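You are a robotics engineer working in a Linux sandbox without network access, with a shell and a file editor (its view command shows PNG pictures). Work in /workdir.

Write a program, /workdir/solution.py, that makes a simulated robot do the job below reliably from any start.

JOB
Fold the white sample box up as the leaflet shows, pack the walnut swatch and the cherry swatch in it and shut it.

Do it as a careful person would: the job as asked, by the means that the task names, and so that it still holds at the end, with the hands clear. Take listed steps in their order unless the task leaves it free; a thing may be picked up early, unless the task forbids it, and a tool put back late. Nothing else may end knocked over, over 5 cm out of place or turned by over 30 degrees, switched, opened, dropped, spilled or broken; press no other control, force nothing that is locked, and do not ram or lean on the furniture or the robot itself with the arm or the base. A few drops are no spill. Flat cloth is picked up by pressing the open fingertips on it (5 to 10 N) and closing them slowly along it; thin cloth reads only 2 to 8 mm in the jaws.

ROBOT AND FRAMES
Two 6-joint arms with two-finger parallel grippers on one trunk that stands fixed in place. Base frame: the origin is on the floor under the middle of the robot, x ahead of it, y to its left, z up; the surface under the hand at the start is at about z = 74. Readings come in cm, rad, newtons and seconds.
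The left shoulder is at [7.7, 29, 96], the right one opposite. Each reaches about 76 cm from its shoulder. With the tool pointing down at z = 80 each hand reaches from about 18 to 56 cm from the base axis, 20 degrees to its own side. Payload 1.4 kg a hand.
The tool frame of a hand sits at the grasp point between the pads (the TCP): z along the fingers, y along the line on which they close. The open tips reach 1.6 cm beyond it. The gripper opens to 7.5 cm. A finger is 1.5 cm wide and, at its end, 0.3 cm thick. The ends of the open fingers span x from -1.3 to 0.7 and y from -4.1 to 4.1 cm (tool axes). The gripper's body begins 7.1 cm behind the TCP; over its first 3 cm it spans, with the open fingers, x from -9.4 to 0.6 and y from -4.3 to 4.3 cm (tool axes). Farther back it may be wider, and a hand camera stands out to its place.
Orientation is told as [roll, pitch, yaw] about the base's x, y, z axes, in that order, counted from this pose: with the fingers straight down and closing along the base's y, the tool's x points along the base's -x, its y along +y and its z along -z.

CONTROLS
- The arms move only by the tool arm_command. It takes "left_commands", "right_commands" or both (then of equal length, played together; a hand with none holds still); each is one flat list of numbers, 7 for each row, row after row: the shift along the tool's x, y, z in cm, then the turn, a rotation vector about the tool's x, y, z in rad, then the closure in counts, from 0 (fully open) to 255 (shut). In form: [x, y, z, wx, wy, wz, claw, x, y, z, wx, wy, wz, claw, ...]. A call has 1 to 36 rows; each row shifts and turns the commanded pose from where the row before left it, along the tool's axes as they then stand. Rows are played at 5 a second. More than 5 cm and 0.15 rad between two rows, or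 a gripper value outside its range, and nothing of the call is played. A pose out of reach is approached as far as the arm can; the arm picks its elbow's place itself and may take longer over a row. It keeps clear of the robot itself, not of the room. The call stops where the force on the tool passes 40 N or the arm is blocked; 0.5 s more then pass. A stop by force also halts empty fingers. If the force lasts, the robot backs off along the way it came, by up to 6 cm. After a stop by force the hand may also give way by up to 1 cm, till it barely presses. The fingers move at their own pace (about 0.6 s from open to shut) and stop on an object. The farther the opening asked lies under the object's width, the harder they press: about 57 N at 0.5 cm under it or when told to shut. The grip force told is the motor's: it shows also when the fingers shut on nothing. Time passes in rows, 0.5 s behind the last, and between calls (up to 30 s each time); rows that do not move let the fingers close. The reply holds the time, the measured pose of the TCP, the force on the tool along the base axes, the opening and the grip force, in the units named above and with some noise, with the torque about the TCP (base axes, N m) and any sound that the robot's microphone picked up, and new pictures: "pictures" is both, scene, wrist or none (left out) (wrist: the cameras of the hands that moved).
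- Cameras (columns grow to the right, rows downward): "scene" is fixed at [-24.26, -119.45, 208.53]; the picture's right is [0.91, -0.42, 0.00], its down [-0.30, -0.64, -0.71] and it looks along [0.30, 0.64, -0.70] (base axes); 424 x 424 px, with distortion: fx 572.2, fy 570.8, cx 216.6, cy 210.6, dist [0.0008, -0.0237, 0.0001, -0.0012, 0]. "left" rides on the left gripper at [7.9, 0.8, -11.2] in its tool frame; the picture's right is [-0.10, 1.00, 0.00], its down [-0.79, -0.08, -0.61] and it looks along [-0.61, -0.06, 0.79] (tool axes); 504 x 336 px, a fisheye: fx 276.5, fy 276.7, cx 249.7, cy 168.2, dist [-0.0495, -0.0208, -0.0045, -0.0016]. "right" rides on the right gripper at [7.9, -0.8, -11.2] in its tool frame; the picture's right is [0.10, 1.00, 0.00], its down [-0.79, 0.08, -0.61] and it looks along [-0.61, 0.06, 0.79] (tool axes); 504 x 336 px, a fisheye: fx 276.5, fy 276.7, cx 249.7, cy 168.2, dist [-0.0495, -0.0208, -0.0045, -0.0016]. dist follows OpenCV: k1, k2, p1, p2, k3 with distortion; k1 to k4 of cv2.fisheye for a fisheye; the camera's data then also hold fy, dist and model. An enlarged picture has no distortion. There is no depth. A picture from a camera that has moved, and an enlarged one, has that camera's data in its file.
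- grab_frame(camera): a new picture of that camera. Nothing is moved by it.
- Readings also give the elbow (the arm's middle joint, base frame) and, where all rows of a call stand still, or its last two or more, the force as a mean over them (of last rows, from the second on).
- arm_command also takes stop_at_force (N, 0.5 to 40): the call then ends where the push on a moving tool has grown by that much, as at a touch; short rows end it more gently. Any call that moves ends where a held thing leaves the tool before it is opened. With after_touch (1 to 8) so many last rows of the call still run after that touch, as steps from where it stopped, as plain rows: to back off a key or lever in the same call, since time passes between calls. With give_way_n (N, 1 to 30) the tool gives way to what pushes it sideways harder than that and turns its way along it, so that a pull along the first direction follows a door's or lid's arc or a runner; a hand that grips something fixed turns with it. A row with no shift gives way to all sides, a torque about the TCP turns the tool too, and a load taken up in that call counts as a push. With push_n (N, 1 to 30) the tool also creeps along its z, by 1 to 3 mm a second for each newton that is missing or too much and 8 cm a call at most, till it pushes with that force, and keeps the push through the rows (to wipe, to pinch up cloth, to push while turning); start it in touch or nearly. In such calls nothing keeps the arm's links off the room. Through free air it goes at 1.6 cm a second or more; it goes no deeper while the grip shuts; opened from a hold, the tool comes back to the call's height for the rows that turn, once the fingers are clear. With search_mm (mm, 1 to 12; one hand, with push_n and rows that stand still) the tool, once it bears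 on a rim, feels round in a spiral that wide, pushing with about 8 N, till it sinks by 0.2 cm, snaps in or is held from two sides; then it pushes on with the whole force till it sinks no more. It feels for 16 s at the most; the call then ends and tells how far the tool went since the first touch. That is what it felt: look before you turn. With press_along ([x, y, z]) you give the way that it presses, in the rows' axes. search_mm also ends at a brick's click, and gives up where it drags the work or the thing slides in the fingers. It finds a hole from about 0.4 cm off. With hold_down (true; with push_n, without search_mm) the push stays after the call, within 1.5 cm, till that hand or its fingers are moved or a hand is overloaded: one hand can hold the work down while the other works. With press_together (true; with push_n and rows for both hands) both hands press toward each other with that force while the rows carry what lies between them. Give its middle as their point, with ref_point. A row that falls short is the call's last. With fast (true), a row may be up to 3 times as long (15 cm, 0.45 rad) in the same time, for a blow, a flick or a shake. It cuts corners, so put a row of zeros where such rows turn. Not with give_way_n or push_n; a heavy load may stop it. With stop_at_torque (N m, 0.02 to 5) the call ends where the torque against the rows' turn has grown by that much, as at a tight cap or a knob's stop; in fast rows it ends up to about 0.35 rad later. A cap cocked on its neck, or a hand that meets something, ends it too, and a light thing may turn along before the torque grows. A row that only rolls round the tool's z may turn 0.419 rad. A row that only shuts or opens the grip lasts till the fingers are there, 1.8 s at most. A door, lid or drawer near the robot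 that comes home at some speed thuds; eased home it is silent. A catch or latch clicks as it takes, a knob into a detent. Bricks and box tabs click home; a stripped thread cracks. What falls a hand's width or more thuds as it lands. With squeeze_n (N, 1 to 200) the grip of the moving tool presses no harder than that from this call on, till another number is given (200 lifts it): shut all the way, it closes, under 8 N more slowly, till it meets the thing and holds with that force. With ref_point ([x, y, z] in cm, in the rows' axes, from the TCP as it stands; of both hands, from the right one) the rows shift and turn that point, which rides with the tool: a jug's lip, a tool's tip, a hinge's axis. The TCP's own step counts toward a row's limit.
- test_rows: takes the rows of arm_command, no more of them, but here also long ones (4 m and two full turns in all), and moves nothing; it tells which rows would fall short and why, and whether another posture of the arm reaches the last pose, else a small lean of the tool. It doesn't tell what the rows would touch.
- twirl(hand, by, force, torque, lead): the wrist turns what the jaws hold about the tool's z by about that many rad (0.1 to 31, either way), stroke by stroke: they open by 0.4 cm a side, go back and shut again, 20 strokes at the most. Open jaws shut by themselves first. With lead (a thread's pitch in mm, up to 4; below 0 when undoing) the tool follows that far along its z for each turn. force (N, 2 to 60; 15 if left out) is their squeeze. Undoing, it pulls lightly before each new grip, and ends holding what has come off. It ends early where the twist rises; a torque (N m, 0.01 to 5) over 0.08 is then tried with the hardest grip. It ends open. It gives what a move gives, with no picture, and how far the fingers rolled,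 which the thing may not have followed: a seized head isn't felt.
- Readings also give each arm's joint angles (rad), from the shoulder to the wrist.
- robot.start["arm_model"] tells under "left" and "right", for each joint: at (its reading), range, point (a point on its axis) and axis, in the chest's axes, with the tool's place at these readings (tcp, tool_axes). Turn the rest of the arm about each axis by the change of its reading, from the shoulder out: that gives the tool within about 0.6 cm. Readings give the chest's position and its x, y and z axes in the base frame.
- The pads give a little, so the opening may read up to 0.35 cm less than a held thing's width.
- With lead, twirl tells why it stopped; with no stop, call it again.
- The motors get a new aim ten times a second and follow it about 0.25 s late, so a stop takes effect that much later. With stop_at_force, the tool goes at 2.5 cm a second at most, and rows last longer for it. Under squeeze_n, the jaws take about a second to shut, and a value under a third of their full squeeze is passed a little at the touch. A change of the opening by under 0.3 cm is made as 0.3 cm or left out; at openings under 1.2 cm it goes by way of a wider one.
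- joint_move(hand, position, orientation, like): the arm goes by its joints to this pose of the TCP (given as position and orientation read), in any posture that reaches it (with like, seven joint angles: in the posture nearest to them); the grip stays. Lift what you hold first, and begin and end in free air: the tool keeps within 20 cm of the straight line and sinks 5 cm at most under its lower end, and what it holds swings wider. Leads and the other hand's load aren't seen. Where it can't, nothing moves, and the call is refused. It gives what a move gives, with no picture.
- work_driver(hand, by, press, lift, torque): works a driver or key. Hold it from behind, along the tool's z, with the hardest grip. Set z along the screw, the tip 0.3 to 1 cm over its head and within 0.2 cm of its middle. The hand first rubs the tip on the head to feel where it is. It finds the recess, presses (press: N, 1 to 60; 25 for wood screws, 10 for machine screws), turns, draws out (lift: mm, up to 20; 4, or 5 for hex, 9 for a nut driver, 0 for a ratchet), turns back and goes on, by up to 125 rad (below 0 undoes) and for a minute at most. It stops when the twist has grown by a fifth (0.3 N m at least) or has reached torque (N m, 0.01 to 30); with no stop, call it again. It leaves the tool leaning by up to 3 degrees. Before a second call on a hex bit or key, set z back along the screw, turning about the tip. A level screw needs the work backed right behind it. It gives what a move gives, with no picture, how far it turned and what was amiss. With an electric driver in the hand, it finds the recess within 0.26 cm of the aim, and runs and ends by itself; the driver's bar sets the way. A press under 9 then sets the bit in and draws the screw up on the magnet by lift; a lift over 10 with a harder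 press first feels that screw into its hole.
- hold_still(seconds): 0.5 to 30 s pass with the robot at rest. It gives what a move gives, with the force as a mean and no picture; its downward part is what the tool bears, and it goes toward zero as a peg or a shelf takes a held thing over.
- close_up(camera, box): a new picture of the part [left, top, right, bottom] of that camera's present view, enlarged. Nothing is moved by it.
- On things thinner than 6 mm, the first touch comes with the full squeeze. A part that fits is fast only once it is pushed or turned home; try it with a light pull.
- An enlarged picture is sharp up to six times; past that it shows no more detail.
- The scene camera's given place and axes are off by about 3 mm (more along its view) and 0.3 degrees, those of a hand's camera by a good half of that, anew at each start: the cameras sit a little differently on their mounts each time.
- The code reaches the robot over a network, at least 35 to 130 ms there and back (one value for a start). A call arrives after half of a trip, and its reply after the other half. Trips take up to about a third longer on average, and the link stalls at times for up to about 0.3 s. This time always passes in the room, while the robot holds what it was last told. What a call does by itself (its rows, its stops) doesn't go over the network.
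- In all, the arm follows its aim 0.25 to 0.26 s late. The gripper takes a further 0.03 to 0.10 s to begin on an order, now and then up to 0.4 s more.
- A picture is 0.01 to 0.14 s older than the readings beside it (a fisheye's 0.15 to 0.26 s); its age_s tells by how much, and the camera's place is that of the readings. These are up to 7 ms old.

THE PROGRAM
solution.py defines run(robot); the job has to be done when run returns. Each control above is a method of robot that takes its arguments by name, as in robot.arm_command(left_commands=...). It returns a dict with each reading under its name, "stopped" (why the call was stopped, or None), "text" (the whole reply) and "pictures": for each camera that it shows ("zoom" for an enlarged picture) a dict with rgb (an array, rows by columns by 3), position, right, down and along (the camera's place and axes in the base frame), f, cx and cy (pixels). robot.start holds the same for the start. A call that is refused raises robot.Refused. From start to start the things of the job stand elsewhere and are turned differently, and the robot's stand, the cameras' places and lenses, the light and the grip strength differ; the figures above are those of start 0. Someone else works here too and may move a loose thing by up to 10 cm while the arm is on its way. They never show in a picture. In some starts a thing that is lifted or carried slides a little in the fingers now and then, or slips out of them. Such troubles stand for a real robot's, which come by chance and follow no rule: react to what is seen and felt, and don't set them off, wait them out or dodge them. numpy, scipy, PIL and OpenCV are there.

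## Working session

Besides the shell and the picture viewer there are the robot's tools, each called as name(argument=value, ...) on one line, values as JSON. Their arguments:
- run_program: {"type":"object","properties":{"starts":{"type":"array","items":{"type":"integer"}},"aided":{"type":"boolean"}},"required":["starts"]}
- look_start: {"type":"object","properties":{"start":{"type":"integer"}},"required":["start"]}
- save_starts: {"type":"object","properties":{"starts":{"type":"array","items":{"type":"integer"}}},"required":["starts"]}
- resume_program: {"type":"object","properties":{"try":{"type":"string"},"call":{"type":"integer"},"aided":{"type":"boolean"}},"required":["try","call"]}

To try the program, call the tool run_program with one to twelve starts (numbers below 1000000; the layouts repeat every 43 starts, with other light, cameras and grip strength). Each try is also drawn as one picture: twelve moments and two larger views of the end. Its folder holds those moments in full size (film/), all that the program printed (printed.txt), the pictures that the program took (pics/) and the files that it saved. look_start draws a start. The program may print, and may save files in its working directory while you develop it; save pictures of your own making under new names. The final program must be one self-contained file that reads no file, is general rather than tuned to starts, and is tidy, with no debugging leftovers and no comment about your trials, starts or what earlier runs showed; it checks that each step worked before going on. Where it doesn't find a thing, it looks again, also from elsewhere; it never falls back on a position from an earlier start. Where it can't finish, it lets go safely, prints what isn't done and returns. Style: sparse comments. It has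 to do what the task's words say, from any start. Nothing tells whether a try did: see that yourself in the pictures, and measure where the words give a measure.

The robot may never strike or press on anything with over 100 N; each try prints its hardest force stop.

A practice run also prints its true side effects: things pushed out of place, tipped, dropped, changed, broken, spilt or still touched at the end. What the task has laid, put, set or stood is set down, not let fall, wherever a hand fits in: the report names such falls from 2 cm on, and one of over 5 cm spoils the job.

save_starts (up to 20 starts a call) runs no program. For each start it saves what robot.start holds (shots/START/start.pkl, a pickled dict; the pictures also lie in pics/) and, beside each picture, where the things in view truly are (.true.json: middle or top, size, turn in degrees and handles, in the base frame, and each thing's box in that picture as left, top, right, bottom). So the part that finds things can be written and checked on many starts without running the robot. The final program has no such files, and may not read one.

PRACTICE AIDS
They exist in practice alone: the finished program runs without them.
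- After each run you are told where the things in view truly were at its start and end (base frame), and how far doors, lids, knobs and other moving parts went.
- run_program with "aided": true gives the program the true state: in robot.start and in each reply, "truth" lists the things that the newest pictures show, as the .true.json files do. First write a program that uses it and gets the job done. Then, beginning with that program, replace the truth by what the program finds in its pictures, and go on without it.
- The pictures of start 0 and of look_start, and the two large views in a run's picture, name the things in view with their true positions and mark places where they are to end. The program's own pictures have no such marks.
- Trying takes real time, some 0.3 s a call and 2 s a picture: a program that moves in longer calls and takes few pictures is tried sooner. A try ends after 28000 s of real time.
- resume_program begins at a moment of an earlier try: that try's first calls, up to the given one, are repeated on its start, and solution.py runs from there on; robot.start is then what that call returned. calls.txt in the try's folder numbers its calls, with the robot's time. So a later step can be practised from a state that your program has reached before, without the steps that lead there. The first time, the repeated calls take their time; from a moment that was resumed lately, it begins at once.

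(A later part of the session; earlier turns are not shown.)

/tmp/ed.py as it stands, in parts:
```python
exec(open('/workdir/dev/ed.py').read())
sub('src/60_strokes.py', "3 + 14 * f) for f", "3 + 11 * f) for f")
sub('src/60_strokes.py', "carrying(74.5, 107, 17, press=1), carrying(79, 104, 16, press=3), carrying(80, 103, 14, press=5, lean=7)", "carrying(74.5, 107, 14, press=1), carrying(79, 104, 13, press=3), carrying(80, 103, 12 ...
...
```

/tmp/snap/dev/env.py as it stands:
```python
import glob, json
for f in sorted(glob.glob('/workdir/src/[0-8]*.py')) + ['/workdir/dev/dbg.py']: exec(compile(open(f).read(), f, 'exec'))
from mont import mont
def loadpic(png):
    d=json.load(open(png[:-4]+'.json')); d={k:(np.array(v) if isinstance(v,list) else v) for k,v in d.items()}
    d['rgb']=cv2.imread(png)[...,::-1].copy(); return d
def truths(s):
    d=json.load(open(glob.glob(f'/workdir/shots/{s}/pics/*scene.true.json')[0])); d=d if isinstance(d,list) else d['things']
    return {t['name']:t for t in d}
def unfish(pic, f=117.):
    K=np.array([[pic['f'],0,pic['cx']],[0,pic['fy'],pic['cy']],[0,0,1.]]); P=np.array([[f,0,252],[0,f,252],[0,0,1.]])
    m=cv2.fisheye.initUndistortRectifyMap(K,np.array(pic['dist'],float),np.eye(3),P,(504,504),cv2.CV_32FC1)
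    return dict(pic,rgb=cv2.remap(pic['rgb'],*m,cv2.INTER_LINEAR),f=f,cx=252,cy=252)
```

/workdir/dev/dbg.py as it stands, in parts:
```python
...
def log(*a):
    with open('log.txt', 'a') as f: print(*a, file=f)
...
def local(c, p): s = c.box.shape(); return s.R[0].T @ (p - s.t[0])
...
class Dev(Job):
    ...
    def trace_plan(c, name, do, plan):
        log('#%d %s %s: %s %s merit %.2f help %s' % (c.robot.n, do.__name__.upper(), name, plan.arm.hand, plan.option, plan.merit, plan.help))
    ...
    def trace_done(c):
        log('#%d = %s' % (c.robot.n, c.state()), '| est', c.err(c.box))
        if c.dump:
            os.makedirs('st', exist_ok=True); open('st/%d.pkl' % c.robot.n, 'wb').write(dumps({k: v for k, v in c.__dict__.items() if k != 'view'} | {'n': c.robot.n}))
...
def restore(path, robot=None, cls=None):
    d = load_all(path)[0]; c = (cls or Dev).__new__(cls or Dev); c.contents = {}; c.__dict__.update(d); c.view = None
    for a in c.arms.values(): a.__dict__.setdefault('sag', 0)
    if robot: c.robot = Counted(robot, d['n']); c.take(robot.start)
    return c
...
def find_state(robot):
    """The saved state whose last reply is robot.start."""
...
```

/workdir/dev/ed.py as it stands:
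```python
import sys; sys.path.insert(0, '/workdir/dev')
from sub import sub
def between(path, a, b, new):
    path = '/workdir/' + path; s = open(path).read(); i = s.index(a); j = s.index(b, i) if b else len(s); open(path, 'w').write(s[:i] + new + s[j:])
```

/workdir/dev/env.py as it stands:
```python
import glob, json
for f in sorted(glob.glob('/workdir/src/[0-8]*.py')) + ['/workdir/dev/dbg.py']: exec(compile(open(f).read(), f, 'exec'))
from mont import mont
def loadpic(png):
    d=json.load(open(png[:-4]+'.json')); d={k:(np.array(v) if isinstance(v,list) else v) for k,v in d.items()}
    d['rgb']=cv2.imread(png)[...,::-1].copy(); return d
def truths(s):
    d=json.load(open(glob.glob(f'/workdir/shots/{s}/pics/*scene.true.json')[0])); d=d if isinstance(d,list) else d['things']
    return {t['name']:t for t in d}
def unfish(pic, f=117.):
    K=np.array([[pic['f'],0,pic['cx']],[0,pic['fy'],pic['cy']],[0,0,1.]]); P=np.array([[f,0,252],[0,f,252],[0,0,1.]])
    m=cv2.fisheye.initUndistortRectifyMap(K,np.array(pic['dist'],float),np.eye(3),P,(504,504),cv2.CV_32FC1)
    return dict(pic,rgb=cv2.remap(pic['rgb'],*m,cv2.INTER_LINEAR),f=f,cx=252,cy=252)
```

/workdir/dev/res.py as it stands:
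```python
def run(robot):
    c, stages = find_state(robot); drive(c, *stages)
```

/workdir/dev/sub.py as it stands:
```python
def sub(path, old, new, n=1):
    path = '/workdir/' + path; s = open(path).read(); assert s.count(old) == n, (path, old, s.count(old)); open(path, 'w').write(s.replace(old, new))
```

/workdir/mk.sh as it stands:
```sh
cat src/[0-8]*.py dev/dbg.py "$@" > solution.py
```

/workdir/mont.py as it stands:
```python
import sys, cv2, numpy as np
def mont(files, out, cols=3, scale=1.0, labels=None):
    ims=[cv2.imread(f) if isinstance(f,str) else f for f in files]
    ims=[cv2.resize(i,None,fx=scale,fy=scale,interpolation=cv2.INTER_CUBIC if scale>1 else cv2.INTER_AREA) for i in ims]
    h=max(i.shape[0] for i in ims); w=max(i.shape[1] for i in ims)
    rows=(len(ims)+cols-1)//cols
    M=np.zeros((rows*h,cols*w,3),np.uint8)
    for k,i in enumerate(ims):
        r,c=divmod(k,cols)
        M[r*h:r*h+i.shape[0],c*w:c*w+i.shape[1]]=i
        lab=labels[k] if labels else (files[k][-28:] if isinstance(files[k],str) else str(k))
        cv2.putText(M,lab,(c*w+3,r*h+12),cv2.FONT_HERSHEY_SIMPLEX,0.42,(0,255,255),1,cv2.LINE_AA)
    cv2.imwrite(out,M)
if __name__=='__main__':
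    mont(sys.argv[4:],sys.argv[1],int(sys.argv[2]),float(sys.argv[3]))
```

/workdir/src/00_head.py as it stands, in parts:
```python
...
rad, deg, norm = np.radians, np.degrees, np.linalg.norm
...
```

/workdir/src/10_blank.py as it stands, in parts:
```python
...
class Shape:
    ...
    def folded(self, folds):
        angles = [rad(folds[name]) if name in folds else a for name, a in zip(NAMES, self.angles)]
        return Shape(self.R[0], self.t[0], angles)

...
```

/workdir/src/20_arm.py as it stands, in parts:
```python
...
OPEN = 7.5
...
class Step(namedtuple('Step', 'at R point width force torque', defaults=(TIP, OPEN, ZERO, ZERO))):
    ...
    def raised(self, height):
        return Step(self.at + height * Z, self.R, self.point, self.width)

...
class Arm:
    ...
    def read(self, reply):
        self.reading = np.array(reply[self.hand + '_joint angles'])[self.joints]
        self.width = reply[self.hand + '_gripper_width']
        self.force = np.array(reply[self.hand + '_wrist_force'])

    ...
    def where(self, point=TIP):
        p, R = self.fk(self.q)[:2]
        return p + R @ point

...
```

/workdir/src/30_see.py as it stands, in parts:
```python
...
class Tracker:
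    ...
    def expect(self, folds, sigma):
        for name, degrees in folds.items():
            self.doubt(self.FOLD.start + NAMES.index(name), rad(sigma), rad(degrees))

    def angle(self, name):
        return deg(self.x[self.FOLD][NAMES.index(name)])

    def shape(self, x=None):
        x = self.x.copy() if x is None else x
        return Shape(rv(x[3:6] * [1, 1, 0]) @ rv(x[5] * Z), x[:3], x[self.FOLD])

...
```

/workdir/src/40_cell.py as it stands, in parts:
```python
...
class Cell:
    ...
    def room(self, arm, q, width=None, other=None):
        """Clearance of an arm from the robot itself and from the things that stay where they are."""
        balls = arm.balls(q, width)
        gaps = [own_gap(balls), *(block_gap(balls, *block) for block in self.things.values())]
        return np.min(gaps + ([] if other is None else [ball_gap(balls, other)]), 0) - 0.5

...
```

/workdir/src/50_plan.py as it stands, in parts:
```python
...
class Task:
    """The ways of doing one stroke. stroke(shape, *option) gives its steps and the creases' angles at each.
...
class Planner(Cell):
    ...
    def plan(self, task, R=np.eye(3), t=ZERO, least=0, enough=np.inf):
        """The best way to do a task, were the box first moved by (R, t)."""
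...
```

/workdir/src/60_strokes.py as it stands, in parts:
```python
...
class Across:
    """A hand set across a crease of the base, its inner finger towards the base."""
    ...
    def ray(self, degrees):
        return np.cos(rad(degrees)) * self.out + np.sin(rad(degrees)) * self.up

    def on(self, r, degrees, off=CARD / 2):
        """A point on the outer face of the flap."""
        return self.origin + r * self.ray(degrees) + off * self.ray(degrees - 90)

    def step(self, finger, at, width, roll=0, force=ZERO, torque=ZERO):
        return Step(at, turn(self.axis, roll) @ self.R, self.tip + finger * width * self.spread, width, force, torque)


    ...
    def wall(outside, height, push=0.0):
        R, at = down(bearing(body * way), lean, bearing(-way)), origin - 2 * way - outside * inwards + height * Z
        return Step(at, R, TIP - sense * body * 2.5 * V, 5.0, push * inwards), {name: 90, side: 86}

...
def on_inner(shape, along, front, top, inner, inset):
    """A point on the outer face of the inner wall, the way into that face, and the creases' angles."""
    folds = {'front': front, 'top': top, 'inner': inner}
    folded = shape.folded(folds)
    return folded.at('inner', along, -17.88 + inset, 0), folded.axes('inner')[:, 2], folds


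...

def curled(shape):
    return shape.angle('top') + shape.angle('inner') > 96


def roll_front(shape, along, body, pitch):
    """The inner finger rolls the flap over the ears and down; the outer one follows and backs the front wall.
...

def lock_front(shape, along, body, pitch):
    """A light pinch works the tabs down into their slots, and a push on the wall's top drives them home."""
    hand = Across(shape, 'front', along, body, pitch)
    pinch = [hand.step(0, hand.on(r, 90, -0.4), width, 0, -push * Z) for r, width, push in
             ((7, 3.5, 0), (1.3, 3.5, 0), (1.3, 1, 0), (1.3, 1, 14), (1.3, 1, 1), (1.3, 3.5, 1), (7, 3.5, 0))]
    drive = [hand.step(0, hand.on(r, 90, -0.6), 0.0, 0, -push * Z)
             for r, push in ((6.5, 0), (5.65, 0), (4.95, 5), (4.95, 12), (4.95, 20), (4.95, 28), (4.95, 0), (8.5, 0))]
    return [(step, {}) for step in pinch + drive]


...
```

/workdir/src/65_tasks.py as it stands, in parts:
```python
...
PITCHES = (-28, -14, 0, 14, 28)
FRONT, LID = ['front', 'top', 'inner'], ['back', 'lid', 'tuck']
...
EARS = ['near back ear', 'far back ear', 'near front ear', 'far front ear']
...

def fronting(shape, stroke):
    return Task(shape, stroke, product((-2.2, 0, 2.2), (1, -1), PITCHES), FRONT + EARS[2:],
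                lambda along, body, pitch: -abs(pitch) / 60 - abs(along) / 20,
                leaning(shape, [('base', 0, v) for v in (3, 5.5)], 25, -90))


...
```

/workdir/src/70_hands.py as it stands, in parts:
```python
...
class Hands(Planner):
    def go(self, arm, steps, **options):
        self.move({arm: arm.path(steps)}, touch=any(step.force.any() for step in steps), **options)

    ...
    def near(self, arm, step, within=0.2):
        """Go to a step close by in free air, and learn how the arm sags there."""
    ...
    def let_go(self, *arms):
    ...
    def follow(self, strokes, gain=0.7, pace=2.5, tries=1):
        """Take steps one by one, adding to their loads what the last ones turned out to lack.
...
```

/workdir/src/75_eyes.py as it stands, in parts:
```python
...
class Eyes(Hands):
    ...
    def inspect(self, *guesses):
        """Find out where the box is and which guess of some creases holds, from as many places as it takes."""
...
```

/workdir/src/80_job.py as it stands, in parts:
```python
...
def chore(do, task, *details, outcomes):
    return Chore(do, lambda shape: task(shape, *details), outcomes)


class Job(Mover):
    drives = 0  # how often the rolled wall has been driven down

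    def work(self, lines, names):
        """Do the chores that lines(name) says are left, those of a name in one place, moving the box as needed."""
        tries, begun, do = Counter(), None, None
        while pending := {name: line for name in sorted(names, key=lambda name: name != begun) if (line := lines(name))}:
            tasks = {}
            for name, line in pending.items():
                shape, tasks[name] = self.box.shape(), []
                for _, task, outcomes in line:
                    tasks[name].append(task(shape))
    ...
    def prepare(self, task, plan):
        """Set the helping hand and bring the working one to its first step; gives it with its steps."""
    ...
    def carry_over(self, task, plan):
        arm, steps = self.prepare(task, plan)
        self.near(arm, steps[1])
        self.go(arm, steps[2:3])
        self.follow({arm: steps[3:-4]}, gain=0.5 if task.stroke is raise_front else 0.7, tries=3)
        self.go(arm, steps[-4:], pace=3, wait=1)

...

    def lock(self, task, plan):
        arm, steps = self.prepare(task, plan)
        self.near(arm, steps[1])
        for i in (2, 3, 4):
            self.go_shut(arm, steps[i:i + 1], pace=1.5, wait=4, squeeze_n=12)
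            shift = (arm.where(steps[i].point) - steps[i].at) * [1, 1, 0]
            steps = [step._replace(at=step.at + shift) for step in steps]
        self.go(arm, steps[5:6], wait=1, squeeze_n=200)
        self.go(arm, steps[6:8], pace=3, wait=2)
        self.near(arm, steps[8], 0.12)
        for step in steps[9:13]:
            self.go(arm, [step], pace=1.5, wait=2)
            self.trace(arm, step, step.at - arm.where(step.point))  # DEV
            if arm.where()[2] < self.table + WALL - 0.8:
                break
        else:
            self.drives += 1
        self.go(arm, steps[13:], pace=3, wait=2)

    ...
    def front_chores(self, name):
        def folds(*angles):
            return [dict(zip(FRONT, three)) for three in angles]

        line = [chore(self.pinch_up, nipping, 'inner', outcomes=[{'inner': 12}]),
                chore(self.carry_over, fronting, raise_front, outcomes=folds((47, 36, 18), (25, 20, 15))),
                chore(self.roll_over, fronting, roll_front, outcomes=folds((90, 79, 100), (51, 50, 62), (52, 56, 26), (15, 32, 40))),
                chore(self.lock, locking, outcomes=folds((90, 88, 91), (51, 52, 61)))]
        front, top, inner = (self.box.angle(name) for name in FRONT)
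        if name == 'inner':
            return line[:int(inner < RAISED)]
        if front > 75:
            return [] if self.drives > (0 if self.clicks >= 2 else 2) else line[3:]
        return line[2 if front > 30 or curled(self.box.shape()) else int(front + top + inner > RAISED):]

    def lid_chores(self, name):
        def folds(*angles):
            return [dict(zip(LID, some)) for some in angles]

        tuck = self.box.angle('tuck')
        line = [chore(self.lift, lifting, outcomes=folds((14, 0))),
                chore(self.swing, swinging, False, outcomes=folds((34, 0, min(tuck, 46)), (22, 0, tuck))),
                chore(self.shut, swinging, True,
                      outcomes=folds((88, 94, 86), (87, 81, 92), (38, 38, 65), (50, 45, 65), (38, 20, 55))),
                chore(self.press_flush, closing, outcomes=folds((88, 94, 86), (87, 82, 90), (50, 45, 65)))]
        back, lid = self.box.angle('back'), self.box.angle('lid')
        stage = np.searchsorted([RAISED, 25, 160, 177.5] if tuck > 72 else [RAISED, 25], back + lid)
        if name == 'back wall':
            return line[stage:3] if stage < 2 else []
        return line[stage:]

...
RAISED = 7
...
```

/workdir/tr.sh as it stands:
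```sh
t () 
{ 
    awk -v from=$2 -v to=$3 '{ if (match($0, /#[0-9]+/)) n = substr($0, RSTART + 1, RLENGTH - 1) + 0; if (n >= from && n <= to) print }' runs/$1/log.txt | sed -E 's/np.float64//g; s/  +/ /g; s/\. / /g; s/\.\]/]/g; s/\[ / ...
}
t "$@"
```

```bash
cd /workdir; cat > dev/e41.py <<'EOF'
def fine(c, what, arm):
    t = c.T; log('   >> #%d %s w%.2f at %s front %.1f top %.1f inner %.1f ears %.0f %.0f sides %.0f %.0f clicks %d F %s' % (c.robot.n, what, arm.width, local(c, arm.where()).round(2), t['front'], t['top'], t['inner'], t['near front ear'], t['far front ear'], t['near side'], t['far side'], c.clicks, arm.force))
def unroll_front(shape, along, body, pitch):
    """Shut fingers get under the end of a curled flap and lay it out flat again."""
    hand = Across(shape, 'front', along, body, pitch)
    steps = [(hand.step(0, hand.origin + far * hand.out + height * Z, 0.0, -15, push * hand.ray(way)), {'front': front})
             for far, height, push, way, front in
             ((-4, 9, 0, 0, 52), (-4, 3.3, 0, 0, 52), (-1, 3.3, 1.5, 0, 40), (2, 3.3, 2.5, 0, 15), (4.5, 3.2, 3, 0, 0), (6.8, 2.7, 4, -25, 0),
              (8.2, 1.6, 5, -55, 0), (8.5, 0.2, 9, -90, 0), (8.5, 0.2, 0, 0, 0), (9, 3, 0, 0, 0), (11, 8, 0, 0, 0))]
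    return steps
def run(robot):
    c, _ = find_state(robot)
    c.box.expect({'top': 45, 'inner': 62}, 2)
    task = fronting(c.box.shape(), unroll_front); plan = c.plan(task); c.trace_plan('x', run, plan)
    arm, steps = c.prepare(task, plan); c.clicks = 0
    c.near(arm, steps[1], 0.4)
    c.follow({arm: steps[2:-3]}, gain=0.5)
    fine(c, 'flat', arm)
    c.go(arm, steps[-3:], pace=2.5, wait=2); fine(c, 'up', arm)
    c.let_go(*c.arms.values())
    c.inspect(*[dict(zip(FRONT, a)) for a in ((25, 28, 35), (20, 30, 50), (50, 45, 65))]); c.trace_done()
    c.work(c.front_chores, ['front wall'])
EOF
sh mk.sh dev/e41.py; export OMP_NUM_THREADS=1 OPENBLAS_NUM_THREADS=1; python3 - <<'EOF' | sed 's/np.float64//g'
exec(open('dev/env.py').read()); exec(open('dev/e41.py').read())
for run,n in (('077_start44',467),('077_start50',375),('075_start11',462)):
    c=restore('runs/%s/st/%s.pkl'%(run,n)); task = fronting(c.box.shape(), unroll_front); print(task.room.round(1)); print(c.plan(task))
EOF
```

```text
[ 0.2  1.6  3.   3.9  2.8 -0.9  1.7  3.9  3.7  3.   0.5  1.7  3.9  3.7  3.   0.4  1.7  3.9  3.7  3.  -0.9  1.7  3.9  3.7  3.   0.   1.5  2.9  3.9  2.8]
Plan(merit=(1.5), arm=<__main__.Arm object at 0x7f8607c26c10>, option=(0, -1, 0), help=(('base', 0, 5.5), 25, 0.0, 315, 35, -90))
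[-0.2  1.4  2.8  4.2  3.2 -0.7  1.9  4.1  4.   3.3  0.2  2.   4.   4.   3.3  0.6  2.   4.1  4.   3.3 -0.7  1.9  4.1  4.   3.3  0.1  1.6  3.1  4.2  3.2]
Plan(merit=(1.5), arm=<__main__.Arm object at 0x7f8607c3aea0>, option=(0, -1, 0), help=(('base', 0, 5.5), 25, 0.0, 315, 35, -90))
[-0.2  1.4  2.8  4.1  3.  -0.8  1.8  4.   3.8  3.2  0.2  1.9  4.   3.8  3.2  0.5  1.9  4.   3.8  3.2 -0.8  1.8  4.   3.8  3.2  0.2  1.6  3.   4.1  3. ]
Plan(merit=(1.5), arm=<__main__.Arm object at 0x7f86079555b0>, option=(0, -1, 0), help=(('base', 0, 5.5), 25, 0.0, 270, 35, -90))
```

```bash
cd /workdir; sed -i 's/0.0, -15, push \* hand.ray(way))/0.0, 8, push * hand.ray(way))/' dev/e41.py; sh mk.sh dev/e41.py; export OMP_NUM_THREADS=1 OPENBLAS_NUM_THREADS=1; python3 - <<'EOF' | sed 's/np.float64//g'
exec(open('dev/env.py').read()); exec(open('dev/e41.py').read())
for run,n in (('077_start44',467),('077_start50',375),('075_start11',462)):
    c=restore('runs/%s/st/%s.pkl'%(run,n)); task = fronting(c.box.shape(), unroll_front); print(c.plan(task))
EOF
```

```text
Plan(merit=(0.5009418812377202), arm=<__main__.Arm object at 0x7f6b5ed9ec10>, option=(2.2, -1, 28), help=(('base', 0, 5.5), 25, 0.0, 45, 20, -90))
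Plan(merit=(0.5933993734360321), arm=<__main__.Arm object at 0x7f6b5edaaea0>, option=(-2.2, -1, 0), help=(('base', 0, 5.5), 25, 0.0, 45, 20, -55))
Plan(merit=(0.8203146978390872), arm=<__main__.Arm object at 0x7f6b5eaa5010>, option=(2.2, -1, 28), help=(('base', 0, 5.5), 25, 0.0, 0, 35, -55))
```

```bash
cd /workdir; sed -i 's/hand.step(0, hand.origin + far \* hand.out + height \* Z, 0.0, 8, /hand.step(hand.INNER, hand.origin + far * hand.out + height * Z, OPEN, 0, /; s/((-4, 9, 0, 0, 52), (-4, 3.3, 0, 0, 52), (-1, 3.3, 1.5, 0, 40)/((-3, 9, 0, 0, 52), (-3, 3.3, 0, 0, 52), (-0.5, 3.3, 1.5, 0, 40)/' dev/e41.py; sh mk.sh dev/e41.py; export OMP_NUM_THREADS=1 OPENBLAS_NUM_THREADS=1; python3 - <<'EOF' | sed 's/np.float64//g'
exec(open('dev/env.py').read()); exec(open('dev/e41.py').read())
for run,n in (('077_start44',467),('077_start50',375),('075_start11',462)):
    c=restore('runs/%s/st/%s.pkl'%(run,n)); task = fronting(c.box.shape(), unroll_front); print(c.plan(task))
EOF
```

```text
Plan(merit=(1.5), arm=<__main__.Arm object at 0x7f889f99ac10>, option=(0, -1, 0), help=(('base', 0, 5.5), 25, 0.0, 315, 35, -90))
Plan(merit=(1.5), arm=<__main__.Arm object at 0x7f889f9a6ea0>, option=(0, -1, 0), help=(('base', 0, 5.5), 25, 0.0, 315, 35, -90))
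Plan(merit=(1.5), arm=<__main__.Arm object at 0x7f889f6bd010>, option=(0, -1, 0), help=(('base', 0, 3), 25, 0.0, 0, 20, -55))
```

resume_program(try="077_start44", call=467, aided=true)

```text
start 44: the program crashed; ended at 1081 s after 220 calls; force stops 0; side effects: none; picture: runs/079_start44/film.png
truly, at the start (base frame, cm): white sample box middle [37.0, 28.5, 74.1], turned 27.0 degrees; walnut swatch middle [22.5, -15.4, 74.8], turned -48.0 degrees; white sample box inside top [36.9, 28.7, 74.3], turned 27.0 degrees; cherry swatch middle [24.0, 6.8, 74.8], turned 144.0 degrees; white sample box back wall middle [32.1, 37.9, 74.1], turned to -0.0 degrees (shut 90.0, open 0.0); white sample box left front ear middle [31.2, 13.5, 74.1], turned to -0.0 degrees (shut 90.0, open 0.0); white sample box left side middle [26.3, 23.0, 74.1], turned to 0.0 degrees (shut 90.0, open 0.0); white sample box left back ear middle [21.5, 32.3, 74.1], turned to 0.0 degrees (shut 90.0, open 0.0); white sample box right side middle [47.6, 34.0, 74.1], turned to 0.0 degrees (shut 90.0, open 0.0); white sample box front wall middle [41.8, 19.1, 74.1], turned to -0.0 degrees (shut 90.0, open 0.0); white sample box right back ear middle [42.8, 43.3, 74.1], turned to 0.0 degrees (shut 90.0, open 0.0); white sample box lid middle [27.5, 46.7, 74.1], turned to 0.0 degrees (shut 90.0, open 0.0); white sample box wall top middle [43.0, 16.8, 74.1], turned to -0.0 degrees (shut 90.0, open 0.0); white sample box left lid wing middle [17.6, 42.0, 74.1], turned to 0.0 degrees (shut 90.0, open 0.0); white sample box inner wall middle [44.2, 14.4, 74.1], turned to 0.0 degrees (shut 90.0, open 0.0); white sample box right front ear middle [52.6, 24.5, 74.1], turned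 to -0.0 degrees (shut 90.0, open 0.0)
truly, at the end (base frame, cm): white sample box middle [39.4, 10.0, 74.1], turned 0.0 degrees; walnut swatch middle [45.8, -34.0, 74.8], turned 0.0 degrees; white sample box inside top [39.4, 10.2, 74.3], turned 0.0 degrees; cherry swatch middle [32.2, -33.9, 74.8], turned 179.0 degrees; white sample box inner wall middle [39.5, -2.7, 79.1], turned to 40.3 degrees (shut 90.0, open 0.0); white sample box wall top middle [39.5, -2.6, 76.6], turned to 24.4 degrees (shut 90.0, open 0.0); white sample box right front ear middle [46.4, 2.1, 76.7], turned to 87.8 degrees (shut 90.0, open 0.0); white sample box front wall middle [39.5, -0.2, 75.2], turned to 26.9 degrees (shut 90.0, open 0.0); white sample box left front ear middle [32.6, 2.1, 76.6], turned to 88.8 degrees (shut 90.0, open 0.0); white sample box lid flap middle [39.3, 40.1, 74.2], turned to 0.1 degrees (shut 90.0, open 0.0); white sample box left lid wing middle [28.4, 30.8, 74.2], turned to 0.2 degrees (shut 90.0, open 0.0); white sample box right side middle [49.3, 10.1, 76.5], turned to 86.0 degrees (shut 90.0, open 0.0); white sample box left side middle [29.7, 10.0, 76.5], turned to 87.3 degrees (shut 90.0, open 0.0); white sample box lid middle [39.4, 30.5, 74.2], turned to -0.2 degrees (shut 90.0, open 0.0); white sample box right back ear middle [46.6, 17.9, 76.7], turned to 89.6 degrees (shut 90.0, open 0.0); white sample box left back ear middle [32.3, 17.9, 76.6], turned to 88.4 degrees (shut 90.0, open 0.0)
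truly, parts that move: white sample box back wall turns from 90 (shut) to 0 (open) degrees: -0 at the start, -0 to 0.3 on the way, 0.1 at the end; white sample box left front ear turns from 90 (shut) to 0 (open) degrees: -0 at the start, -0 to 89.1 on the way, 88.8 at the end; white sample box left side turns from 90 (shut) to 0 (open) degrees: 0 at the start, 0 to 87.6 on the way, 87.3 at the end; white sample box left back ear turns from 90 (shut) to 0 (open) degrees: 0 at the start, 0 to 88.6 on the way, 88.4 at the end; white sample box right side turns from 90 (shut) to 0 (open) degrees: 0 at the start, 0 to 86.3 on the way, 86 at the end; white sample box front wall turns from 90 (shut) to 0 (open) degrees: -0 at the start, -0 to 69.1 on the way, 26.9 at the end; white sample box right back ear turns from 90 (shut) to 0 (open) degrees: 0 at the start, 0 to 89.7 on the way, 89.6 at the end; white sample box lid turns from 90 (shut) to 0 (open) degrees: 0 at the start, -0.4 to 0 on the way, -0.2 at the end
Traceback (most recent call last):
  File "solution.py", line 2431, in run
    c.work(c.front_chores, ['front wall'])
    ~~~~~~^^^^^^^^^^^^^^^^^^^^^^^^^^^^^^^^
  File "solution.py", line 2042, in work
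    raise Trouble(f'the {begun} would not stay folded' if name else f'the {begun} is out of reach')
<run_path>.Trouble: the front wall would not stay folded
```

```bash
cd /workdir; bash tr.sh 079_start44 0 560 170 | grep -v "look\|ff \[0 0 0\]" | head -70
```

```text
resuming ((0.06473708194342062), '077_start44@467@front@front')
#467 RUN x: right (0, -1, 0) merit 1.50 help (('base', 0, 5.5), 25, 0.0, 315, 35, -90)
 #476 r at [-0.4 -8.5 3 ] lag [0.4 0.9 0.5] F [1 -1 2] ff [0 -1 0] w7.5 inner=64 top=30 front=42 (40.8, 10.0, 0.0)
 #477 r at [-0.2 -11.1 3.4] lag [0.2 0.9 0.1] F [0 0 1] ff [0 -2 0] w7.5 inner=55 top=23 front=31 (40.8, 10.0, 0.0)
 #478 r at [-0.3 -12.9 2.9] lag [0.3 0.3 0.4] F [1 -2 2] ff [0 -3 0] w7.5 inner=46 top=15 front=24 (40.8, 10.0, 0.0)
 #479 r at [0 -15.4 2.3] lag [0 0.4 0.5] F [0 -3 1] ff [0 -4 -2] w7.5 inner=35 top=8 front=4 (40.8, 9.9, 0.0)
 #480 r at [0 -16.6 1.2] lag [0 0.3 0.5] F [0 -2 -0] ff [0 -3 -4] w7.5 inner=25 top=0 front=0 (40.8, 9.9, 0.0)
 #481 r at [0 -16.7 -0.1] lag [0 0 0.5] F [-1 1 -6] ff [0 0 -9] w7.5 inner=3 top=-3 (40.8, 9.9, 0.0)
 >> #481 flat w7.49 at [0 -20.45 -0.08] front 0.3 top -3.1 inner 2.7 ears 89 88 sides 88 86 clicks 0 F [0.4 -0.6 5.7]
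 >> #482 up w7.49 at [0.06 -22.7 8.24] front 14.9 top 13.6 inner 25.6 ears 89 88 sides 88 86 clicks 0 F [-0.1 0.9 -0.4]
 #487 NARROW front [13 11 31] true [15 14 26] eye [-7 -23 25] 755/103 750/103 747/108 443/166*
 #491 NARROW front [18 6 25] true [15 14 26] eye [-13 -1 24] 514/34 512/36 514/35 505/74*
#491 = t=796 front=15 top=14 inner=26 FS=86 FFE=88 FBE=90 NS=88 NFE=89 NBE=89 (40.8, 9.9, 74.1, 0.0, 0) | est err(-0.3 0.2 1) top=6/14
#491 CARRY_OVER front wall: right (0, -1, 14) merit 1.46 help (('base', 0, 5.5), 25, 0.0, 315, 35, -90)
 #502 r at [0.3 -13 5.3] lag [-0.3 -0.9 -0.1] F [-1 0 1] ff [0 3 -2] w4.4 inner=38 top=24 front=26 (40.8, 9.9, 0.0)
 #503 r at [0 -12.5 5.7] lag [0 -0.6 0.1] F [0 0 2] ff [0 3 -2] w4.4 front=30 (40.8, 9.9, 0.0)
 #504 r at [0 -11.7 6.3] lag [0 -0.3 0.1] F [-1 0 1] ff [0 2 -1] w4.4 front=37 (40.8, 9.9, 0.0)
 #505 r at [0 -10.4 6.7] lag [0 0 0.2] F [0 1 -1] ff [0 2 -2] w4.4 inner=45 top=29 front=42 (40.8, 9.9, 0.0)
 #506 r at [0 -9.1 6.4] lag [0 0.6 0.6] F [0 1 -2] ff [0 1 -2] w4.4 inner=53 top=35 front=46 (40.8, 9.9, 0.0)
 #507 r at [-0.1 -7.5 6.1] lag [0.1 0.8 0.7] F [0 1 -1] ff [0 1 -2] w4.4 inner=58 top=40 front=55 (40.8, 9.9, 0.0)
 #508 r at [-1.2 -4.7 4.9] lag [1.2 -1.1 1.2] F [0 1 -1] ff [0 4 -6] w4.4 inner=41 top=24 front=26 (40.8, 9.9, 0.0)
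 #509 r at [-0.5 -6.5 4.4] lag [0.5 1 0.7] F [0 0 -1] ff [0 1 -7] w4.4 (40.8, 9.9, 0.0)
 #510 r at [-1.6 -8.2 1.5] lag [1.6 2.7 2.7] F [0 0 -1] ff [0 -2 -7] w4.4 (40.8, 9.9, 0.0)
 #516 NARROW front [22 46 23] true [26 24 40] eye [-13 -16 25] 943/99 947/103 847/147* 807/134*
#516 = t=828 front=26 top=24 inner=40 FS=86 FFE=88 FBE=90 NS=88 NFE=89 NBE=89 (40.8, 9.9, 74.1, 0.0, 0) | est err(-0.2 0.2 1) inner=23/40 top=46/24 front=22/26
#516 CARRY_OVER front wall: right (0, -1, 14) merit 1.48 help (('base', 0, 5.5), 25, 0.0, 315, 35, -90)
 #529 r at [-0.2 -12.3 3.9] lag [0.2 0.6 0.9] F [0 2 -3] ff [0 1 -3] w4.5 inner=46 top=29 front=24 (40.8, 9.9, 0.0)
 #530 r at [-0.2 -11.7 4.3] lag [0.2 0.6 0.9] F [-1 0 2] ff [0 1 -3] w4.5 inner=48 top=32 front=30 (40.8, 9.9, 0.0)
 #531 r at [-0.2 -10.4 5.2] lag [0.2 0.2 0.4] F [-1 0 2] ff [0 1 -2] w4.5 front=46 (40.8, 9.9, 0.0)
 #532 r at [-0.2 -9.6 5.6] lag [0.2 0.8 0.4] F [0 2 -2] ff [0 0 -3] w4.5 top=33 front=51 (40.8, 9.9, 0.0)
 #533 r at [-0.2 -8.1 5.5] lag [0.2 0.9 0.4] F [0 2 -3] ff [0 0 -3] w4.5 inner=55 top=40 front=62 (40.8, 9.9, 0.0)
 #534 r at [-0.2 -6.7 5.2] lag [0.2 1 0.3] F [0 2 -4] ff [0 -1 -2] w4.5 inner=62 top=47 front=69 (40.8, 9.9, 0.0)
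 #535 r at [-1 -3.5 6.2] lag [1 -2.3 0 ] F [0 1 -0] ff [0 4 -6] w4.5 inner=41 top=24 front=27 (40.8, 9.9, 0.0)
 #536 r at [-1.1 -7.1 3.1] lag [1.1 1.7 2.1] F [0 0 -1] ff [0 1 -7] w4.5 (40.8, 9.9, 0.0)
 #537 r at [-1 -7.4 3 ] lag [1 2 1.3] F [0 -1 -0] ff [0 -1 -7] w4.5 (40.8, 9.9, 0.0)
 #543 NARROW front [24 46 23] true [27 24 40] eye [-13 -16 25] 984/78 982/82 980/81 977/84
 #546 NARROW front [24 46 24] true [27 24 40] eye [8 -22 25] 922/124 930/127 835/113 827/122
#546 = t=870 front=27 top=24 inner=40 FS=86 FFE=88 FBE=90 NS=88 NFE=89 NBE=88 (40.8, 9.9, 74.1, 0.0, 0) | est err(0.0 0.0 2) inner=24/40 top=46/24
#546 CARRY_OVER front wall: right (2.2, -1, 28) merit 1.50 help (('base', 0, 5.5), 25, 0.0, 315, 35, -90)
 #556 r at [1.8 -12.6 3.8] lag [0.4 1 1.1] F [-1 1 -1] ff [0 1 -3] w4.5 inner=43 top=27 front=24 (40.8, 9.9, 0.0)
 #557 r at [1.9 -11.9 4.3] lag [0.3 0.9 1 ] F [-2 0 3] ff [0 1 -3] w4.5 inner=46 top=30 front=31 (40.8, 9.9, 0.0)
 #558 r at [1.8 -10.5 5.3] lag [0.4 0.5 0.4] F [-1 0 3] ff [0 1 -2] w4.5 front=46 (40.8, 9.9, 0.0)
 #559 r at [1.9 -9.6 5.6] lag [0.3 0.9 0.4] F [1 2 -2] ff [0 0 -3] w4.5 inner=48 top=34 front=53 (40.8, 9.9, 0.0)
 #560 r at [2 -8.1 5.4] lag [0.2 0.9 0.5] F [1 2 -3] ff [0 0 -3] w4.5 inner=57 top=43 front=61 (40.8, 9.9, 0.0)
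```

```bash
cd /workdir; python3 - <<'EOF'
exec(open('/workdir/dev/ed.py').read())
between('src/60_strokes.py','def curled(','def lock_front(','''def roll_front(shape, along, body, pitch, limp):
    """The inner finger rolls the flap over the ears and down; the outer one follows and backs the front wall.
    A flap that is limp from an earlier try is pushed next to its creases, or it would curl away."""
    hand = Across(shape, 'front', along, body, pitch)
    first = np.array([shape.angle(name) for name in ('front', 'top', 'inner')])

    def rolling(angles, push, off, width=6.0, lean=15, back=0.0):
        at, into, folds = on_inner(shape, along, *angles, 3.1 if limp else np.interp(sum(angles), [110, 183], [2.2, 1.2]))
        away = off * (hand.out if sum(angles) < 90 else -into)
        return hand.step(hand.INNER, at + away, width, -lean, push * into - back * hand.out), folds

    def backing(r, width, lean, press, push=2):
        step = hand.step(hand.OUTER, hand.on(r, 90), width, -lean, -press * Z - push * hand.out)
        return step, {'front': 90, 'top': 90, 'inner': 70}

    if limp:
        steps = [rolling(first, 0, 1.6 + 3.1 * max(np.cos(rad(sum(first))), 0), 4.0, 8)]
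        steps += [rolling(first + [f * (92 - first[0]), 6 + 10 * f, 10], 1.5 + 2 * f, 0.2, 4.0, 8, 1) for f in (0.12, 0.4, 0.7, 1)]
        steps += [rolling((93, top, 52), push, 0, 3.3, 12) for top, push in ((60, 6), (80, 8), (94, 9))]
        steps += [backing(2.8, 3.3, 8, 4, 4)]
    else:
        steps = [rolling(first, 0, 1.6), rolling((70, *first[1:] + [5, 3]), 1.5, 0.3), rolling((88, 48, 22), 3, 0.2),
                 rolling((94, 60, 29), 5, 0.1, 5.5), rolling((93, 74, 33), 5.5, 0, 4.6, 15, 2),
                 rolling((93, 86, 37), 6, 0, 4.2, 12, 5), rolling((93, 90, 50), 6, 0, 3.6, 8, 7)]
    steps = [(steps[0][0].raised(5.5 if limp else 3), steps[0][1]), *steps]
    steps += [backing(1.4, 3.5, 3, 9), backing(0.2, 3.3, 0, 12), backing(0.3, 3.3, 0, 0)]
    shut = hand.step(0, hand.on(0.75, 90, -0.4), 1.0)
    return steps + [(step, steps[-1][1]) for step in (shut, shut._replace(width=3.5), shut._replace(width=3.5).raised(6))]


def unroll_front(shape, along, body, pitch):
    """The inner finger gets under the end of a curled flap and lays it out flat again."""
    hand = Across(shape, 'front', along, body, pitch)
    first = min(hand.out @ (shape.at('inner', along, -17.88) - hand.origin) - 1.7, 2)
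    return [(hand.step(hand.INNER, hand.origin + far * hand.out + height * Z, OPEN, 0, push * hand.ray(way)),
             {} if far == first else {'front': 0, 'top': 0, 'inner': 0})
            for far, height, push, way in ((first, 9, 0, 0), (first, 3.3, 0, 0), (0.65 * first + 1.6, 3.3, 1.5, 0),
                                           (0.3 * first + 3.1, 3.3, 2.5, 0), (4.5, 3.2, 3, 0), (6.8, 2.7, 4, -25), (8.2, 1.6, 5, -55),
                                           (8.5, 0.2, 9, -90), (8.5, 0.2, 0, 0), (9, 3, 0, 0), (10, 6, 0, 0), (11, 9, 0, 0))]


''')
sub('src/65_tasks.py','''def fronting(shape, stroke):
    return Task(shape, stroke, product((-2.2, 0, 2.2), (1, -1), PITCHES), FRONT + EARS[2:],
                lambda along, body, pitch: -abs(pitch) / 60 - abs(along) / 20,''','''def fronting(shape, stroke, *details):
    return Task(shape, stroke, product((-2.2, 0, 2.2), (1, -1), PITCHES, *zip(details)), FRONT + EARS[2:],
                lambda along, body, pitch, *_: -abs(pitch) / 60 - abs(along) / 20,''')
sub('src/80_job.py','''    drives = 0  # how often the rolled wall has been driven down
''','''    drives = 0  # how often the rolled wall has been driven down
    limp = False  # the front flap has been rolled up and laid out again
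''')
sub('src/80_job.py','''    def lock(self, task, plan):''','''    def unroll(self, task, plan):
        self.limp = True
        self.carry_over(task, plan)

    def lock(self, task, plan):''')
between('src/80_job.py',"        line = [chore(self.pinch_up, nipping, 'inner'",'    def lid_chores','''        front, top, inner = (self.box.angle(name) for name in FRONT)
        curled = top + inner > 88
        line = [chore(self.pinch_up, nipping, 'inner', outcomes=[{'inner': 12}]),
                chore(self.carry_over, fronting, raise_front, outcomes=folds((47, 36, 18), (25, 20, 15))),
                chore(self.roll_over, fronting, roll_front, self.limp or curled,
                      outcomes=folds((90, 79, 100), (51, 48, 63), (52, 56, 26), (20, 28, 40))),
                chore(self.lock, locking, outcomes=folds((90, 88, 91), (51, 52, 61)))]
        if name == 'inner':
            return line[:int(inner < RAISED)]
        if front > 75:
            return [] if self.drives > (0 if self.clicks >= 2 else 2) else line[3:]
        if curled:
            return [chore(self.unroll, fronting, unroll_front, outcomes=folds((15, 14, 26), (25, 25, 45)))] + line[2:]
        return line[2 if front > 30 or self.limp else int(front + top + inner > RAISED):]

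''')
EOF
sh mk.sh dev/res.py; export OMP_NUM_THREADS=1 OPENBLAS_NUM_THREADS=1; python3 - <<'EOF' | sed 's/np.float64//g'
exec(open('dev/env.py').read())
for run,n in (('077_start44',467),('077_start50',375),('075_start11',462),('077_start44',394)):
    c=restore('runs/%s/st/%s.pkl'%(run,n)); shape=c.box.shape()
    for do,task,out in c.front_chores('front wall'):
        t=task(shape); print(run,do.__name__,c.plan(t)[::2], t.room.max().round(1)); shape=shape.folded(out[0])
EOF
```

```text
077_start44 unroll ((1.5), (0, -1, 0)) 4.6
077_start44 roll_over ((1.0348295681309034), (0, -1, 0, np.True_)) 2.8
077_start44 lock ((1.5), (0, -1, 0)) 4.0
077_start50 unroll ((1.5), (0, -1, 0)) 4.9
077_start50 roll_over ((1.1814238197823925), (0, -1, 0, np.True_)) 2.8
077_start50 lock ((1.5), (0, -1, 0)) 4.0
075_start11 unroll ((1.5), (0, -1, 0)) 4.8
075_start11 roll_over ((1.1604732624678804), (0, -1, 0, np.True_)) 2.8
075_start11 lock ((1.5), (0, -1, 0)) 4.0
077_start44 roll_over ((1.0914837172486411), (0, -1, 0, np.False_)) 2.8
077_start44 lock ((1.5), (0, -1, 0)) 4.0
```

```bash
cd /workdir && cat dev/resume.txt && wc -l src/*.py solution.py
```

```text
077_start44@467@front@front
    67 src/00_head.py
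   174 src/10_blank.py
   176 src/20_arm.py
   182 src/30_see.py
   132 src/35_find.py
   197 src/40_cell.py
   169 src/50_plan.py
   310 src/60_strokes.py
    94 src/65_tasks.py
    79 src/70_hands.py
   253 src/75_eyes.py
   183 src/78_move.py
   280 src/80_job.py
  2425 solution.py
  4721 total
```

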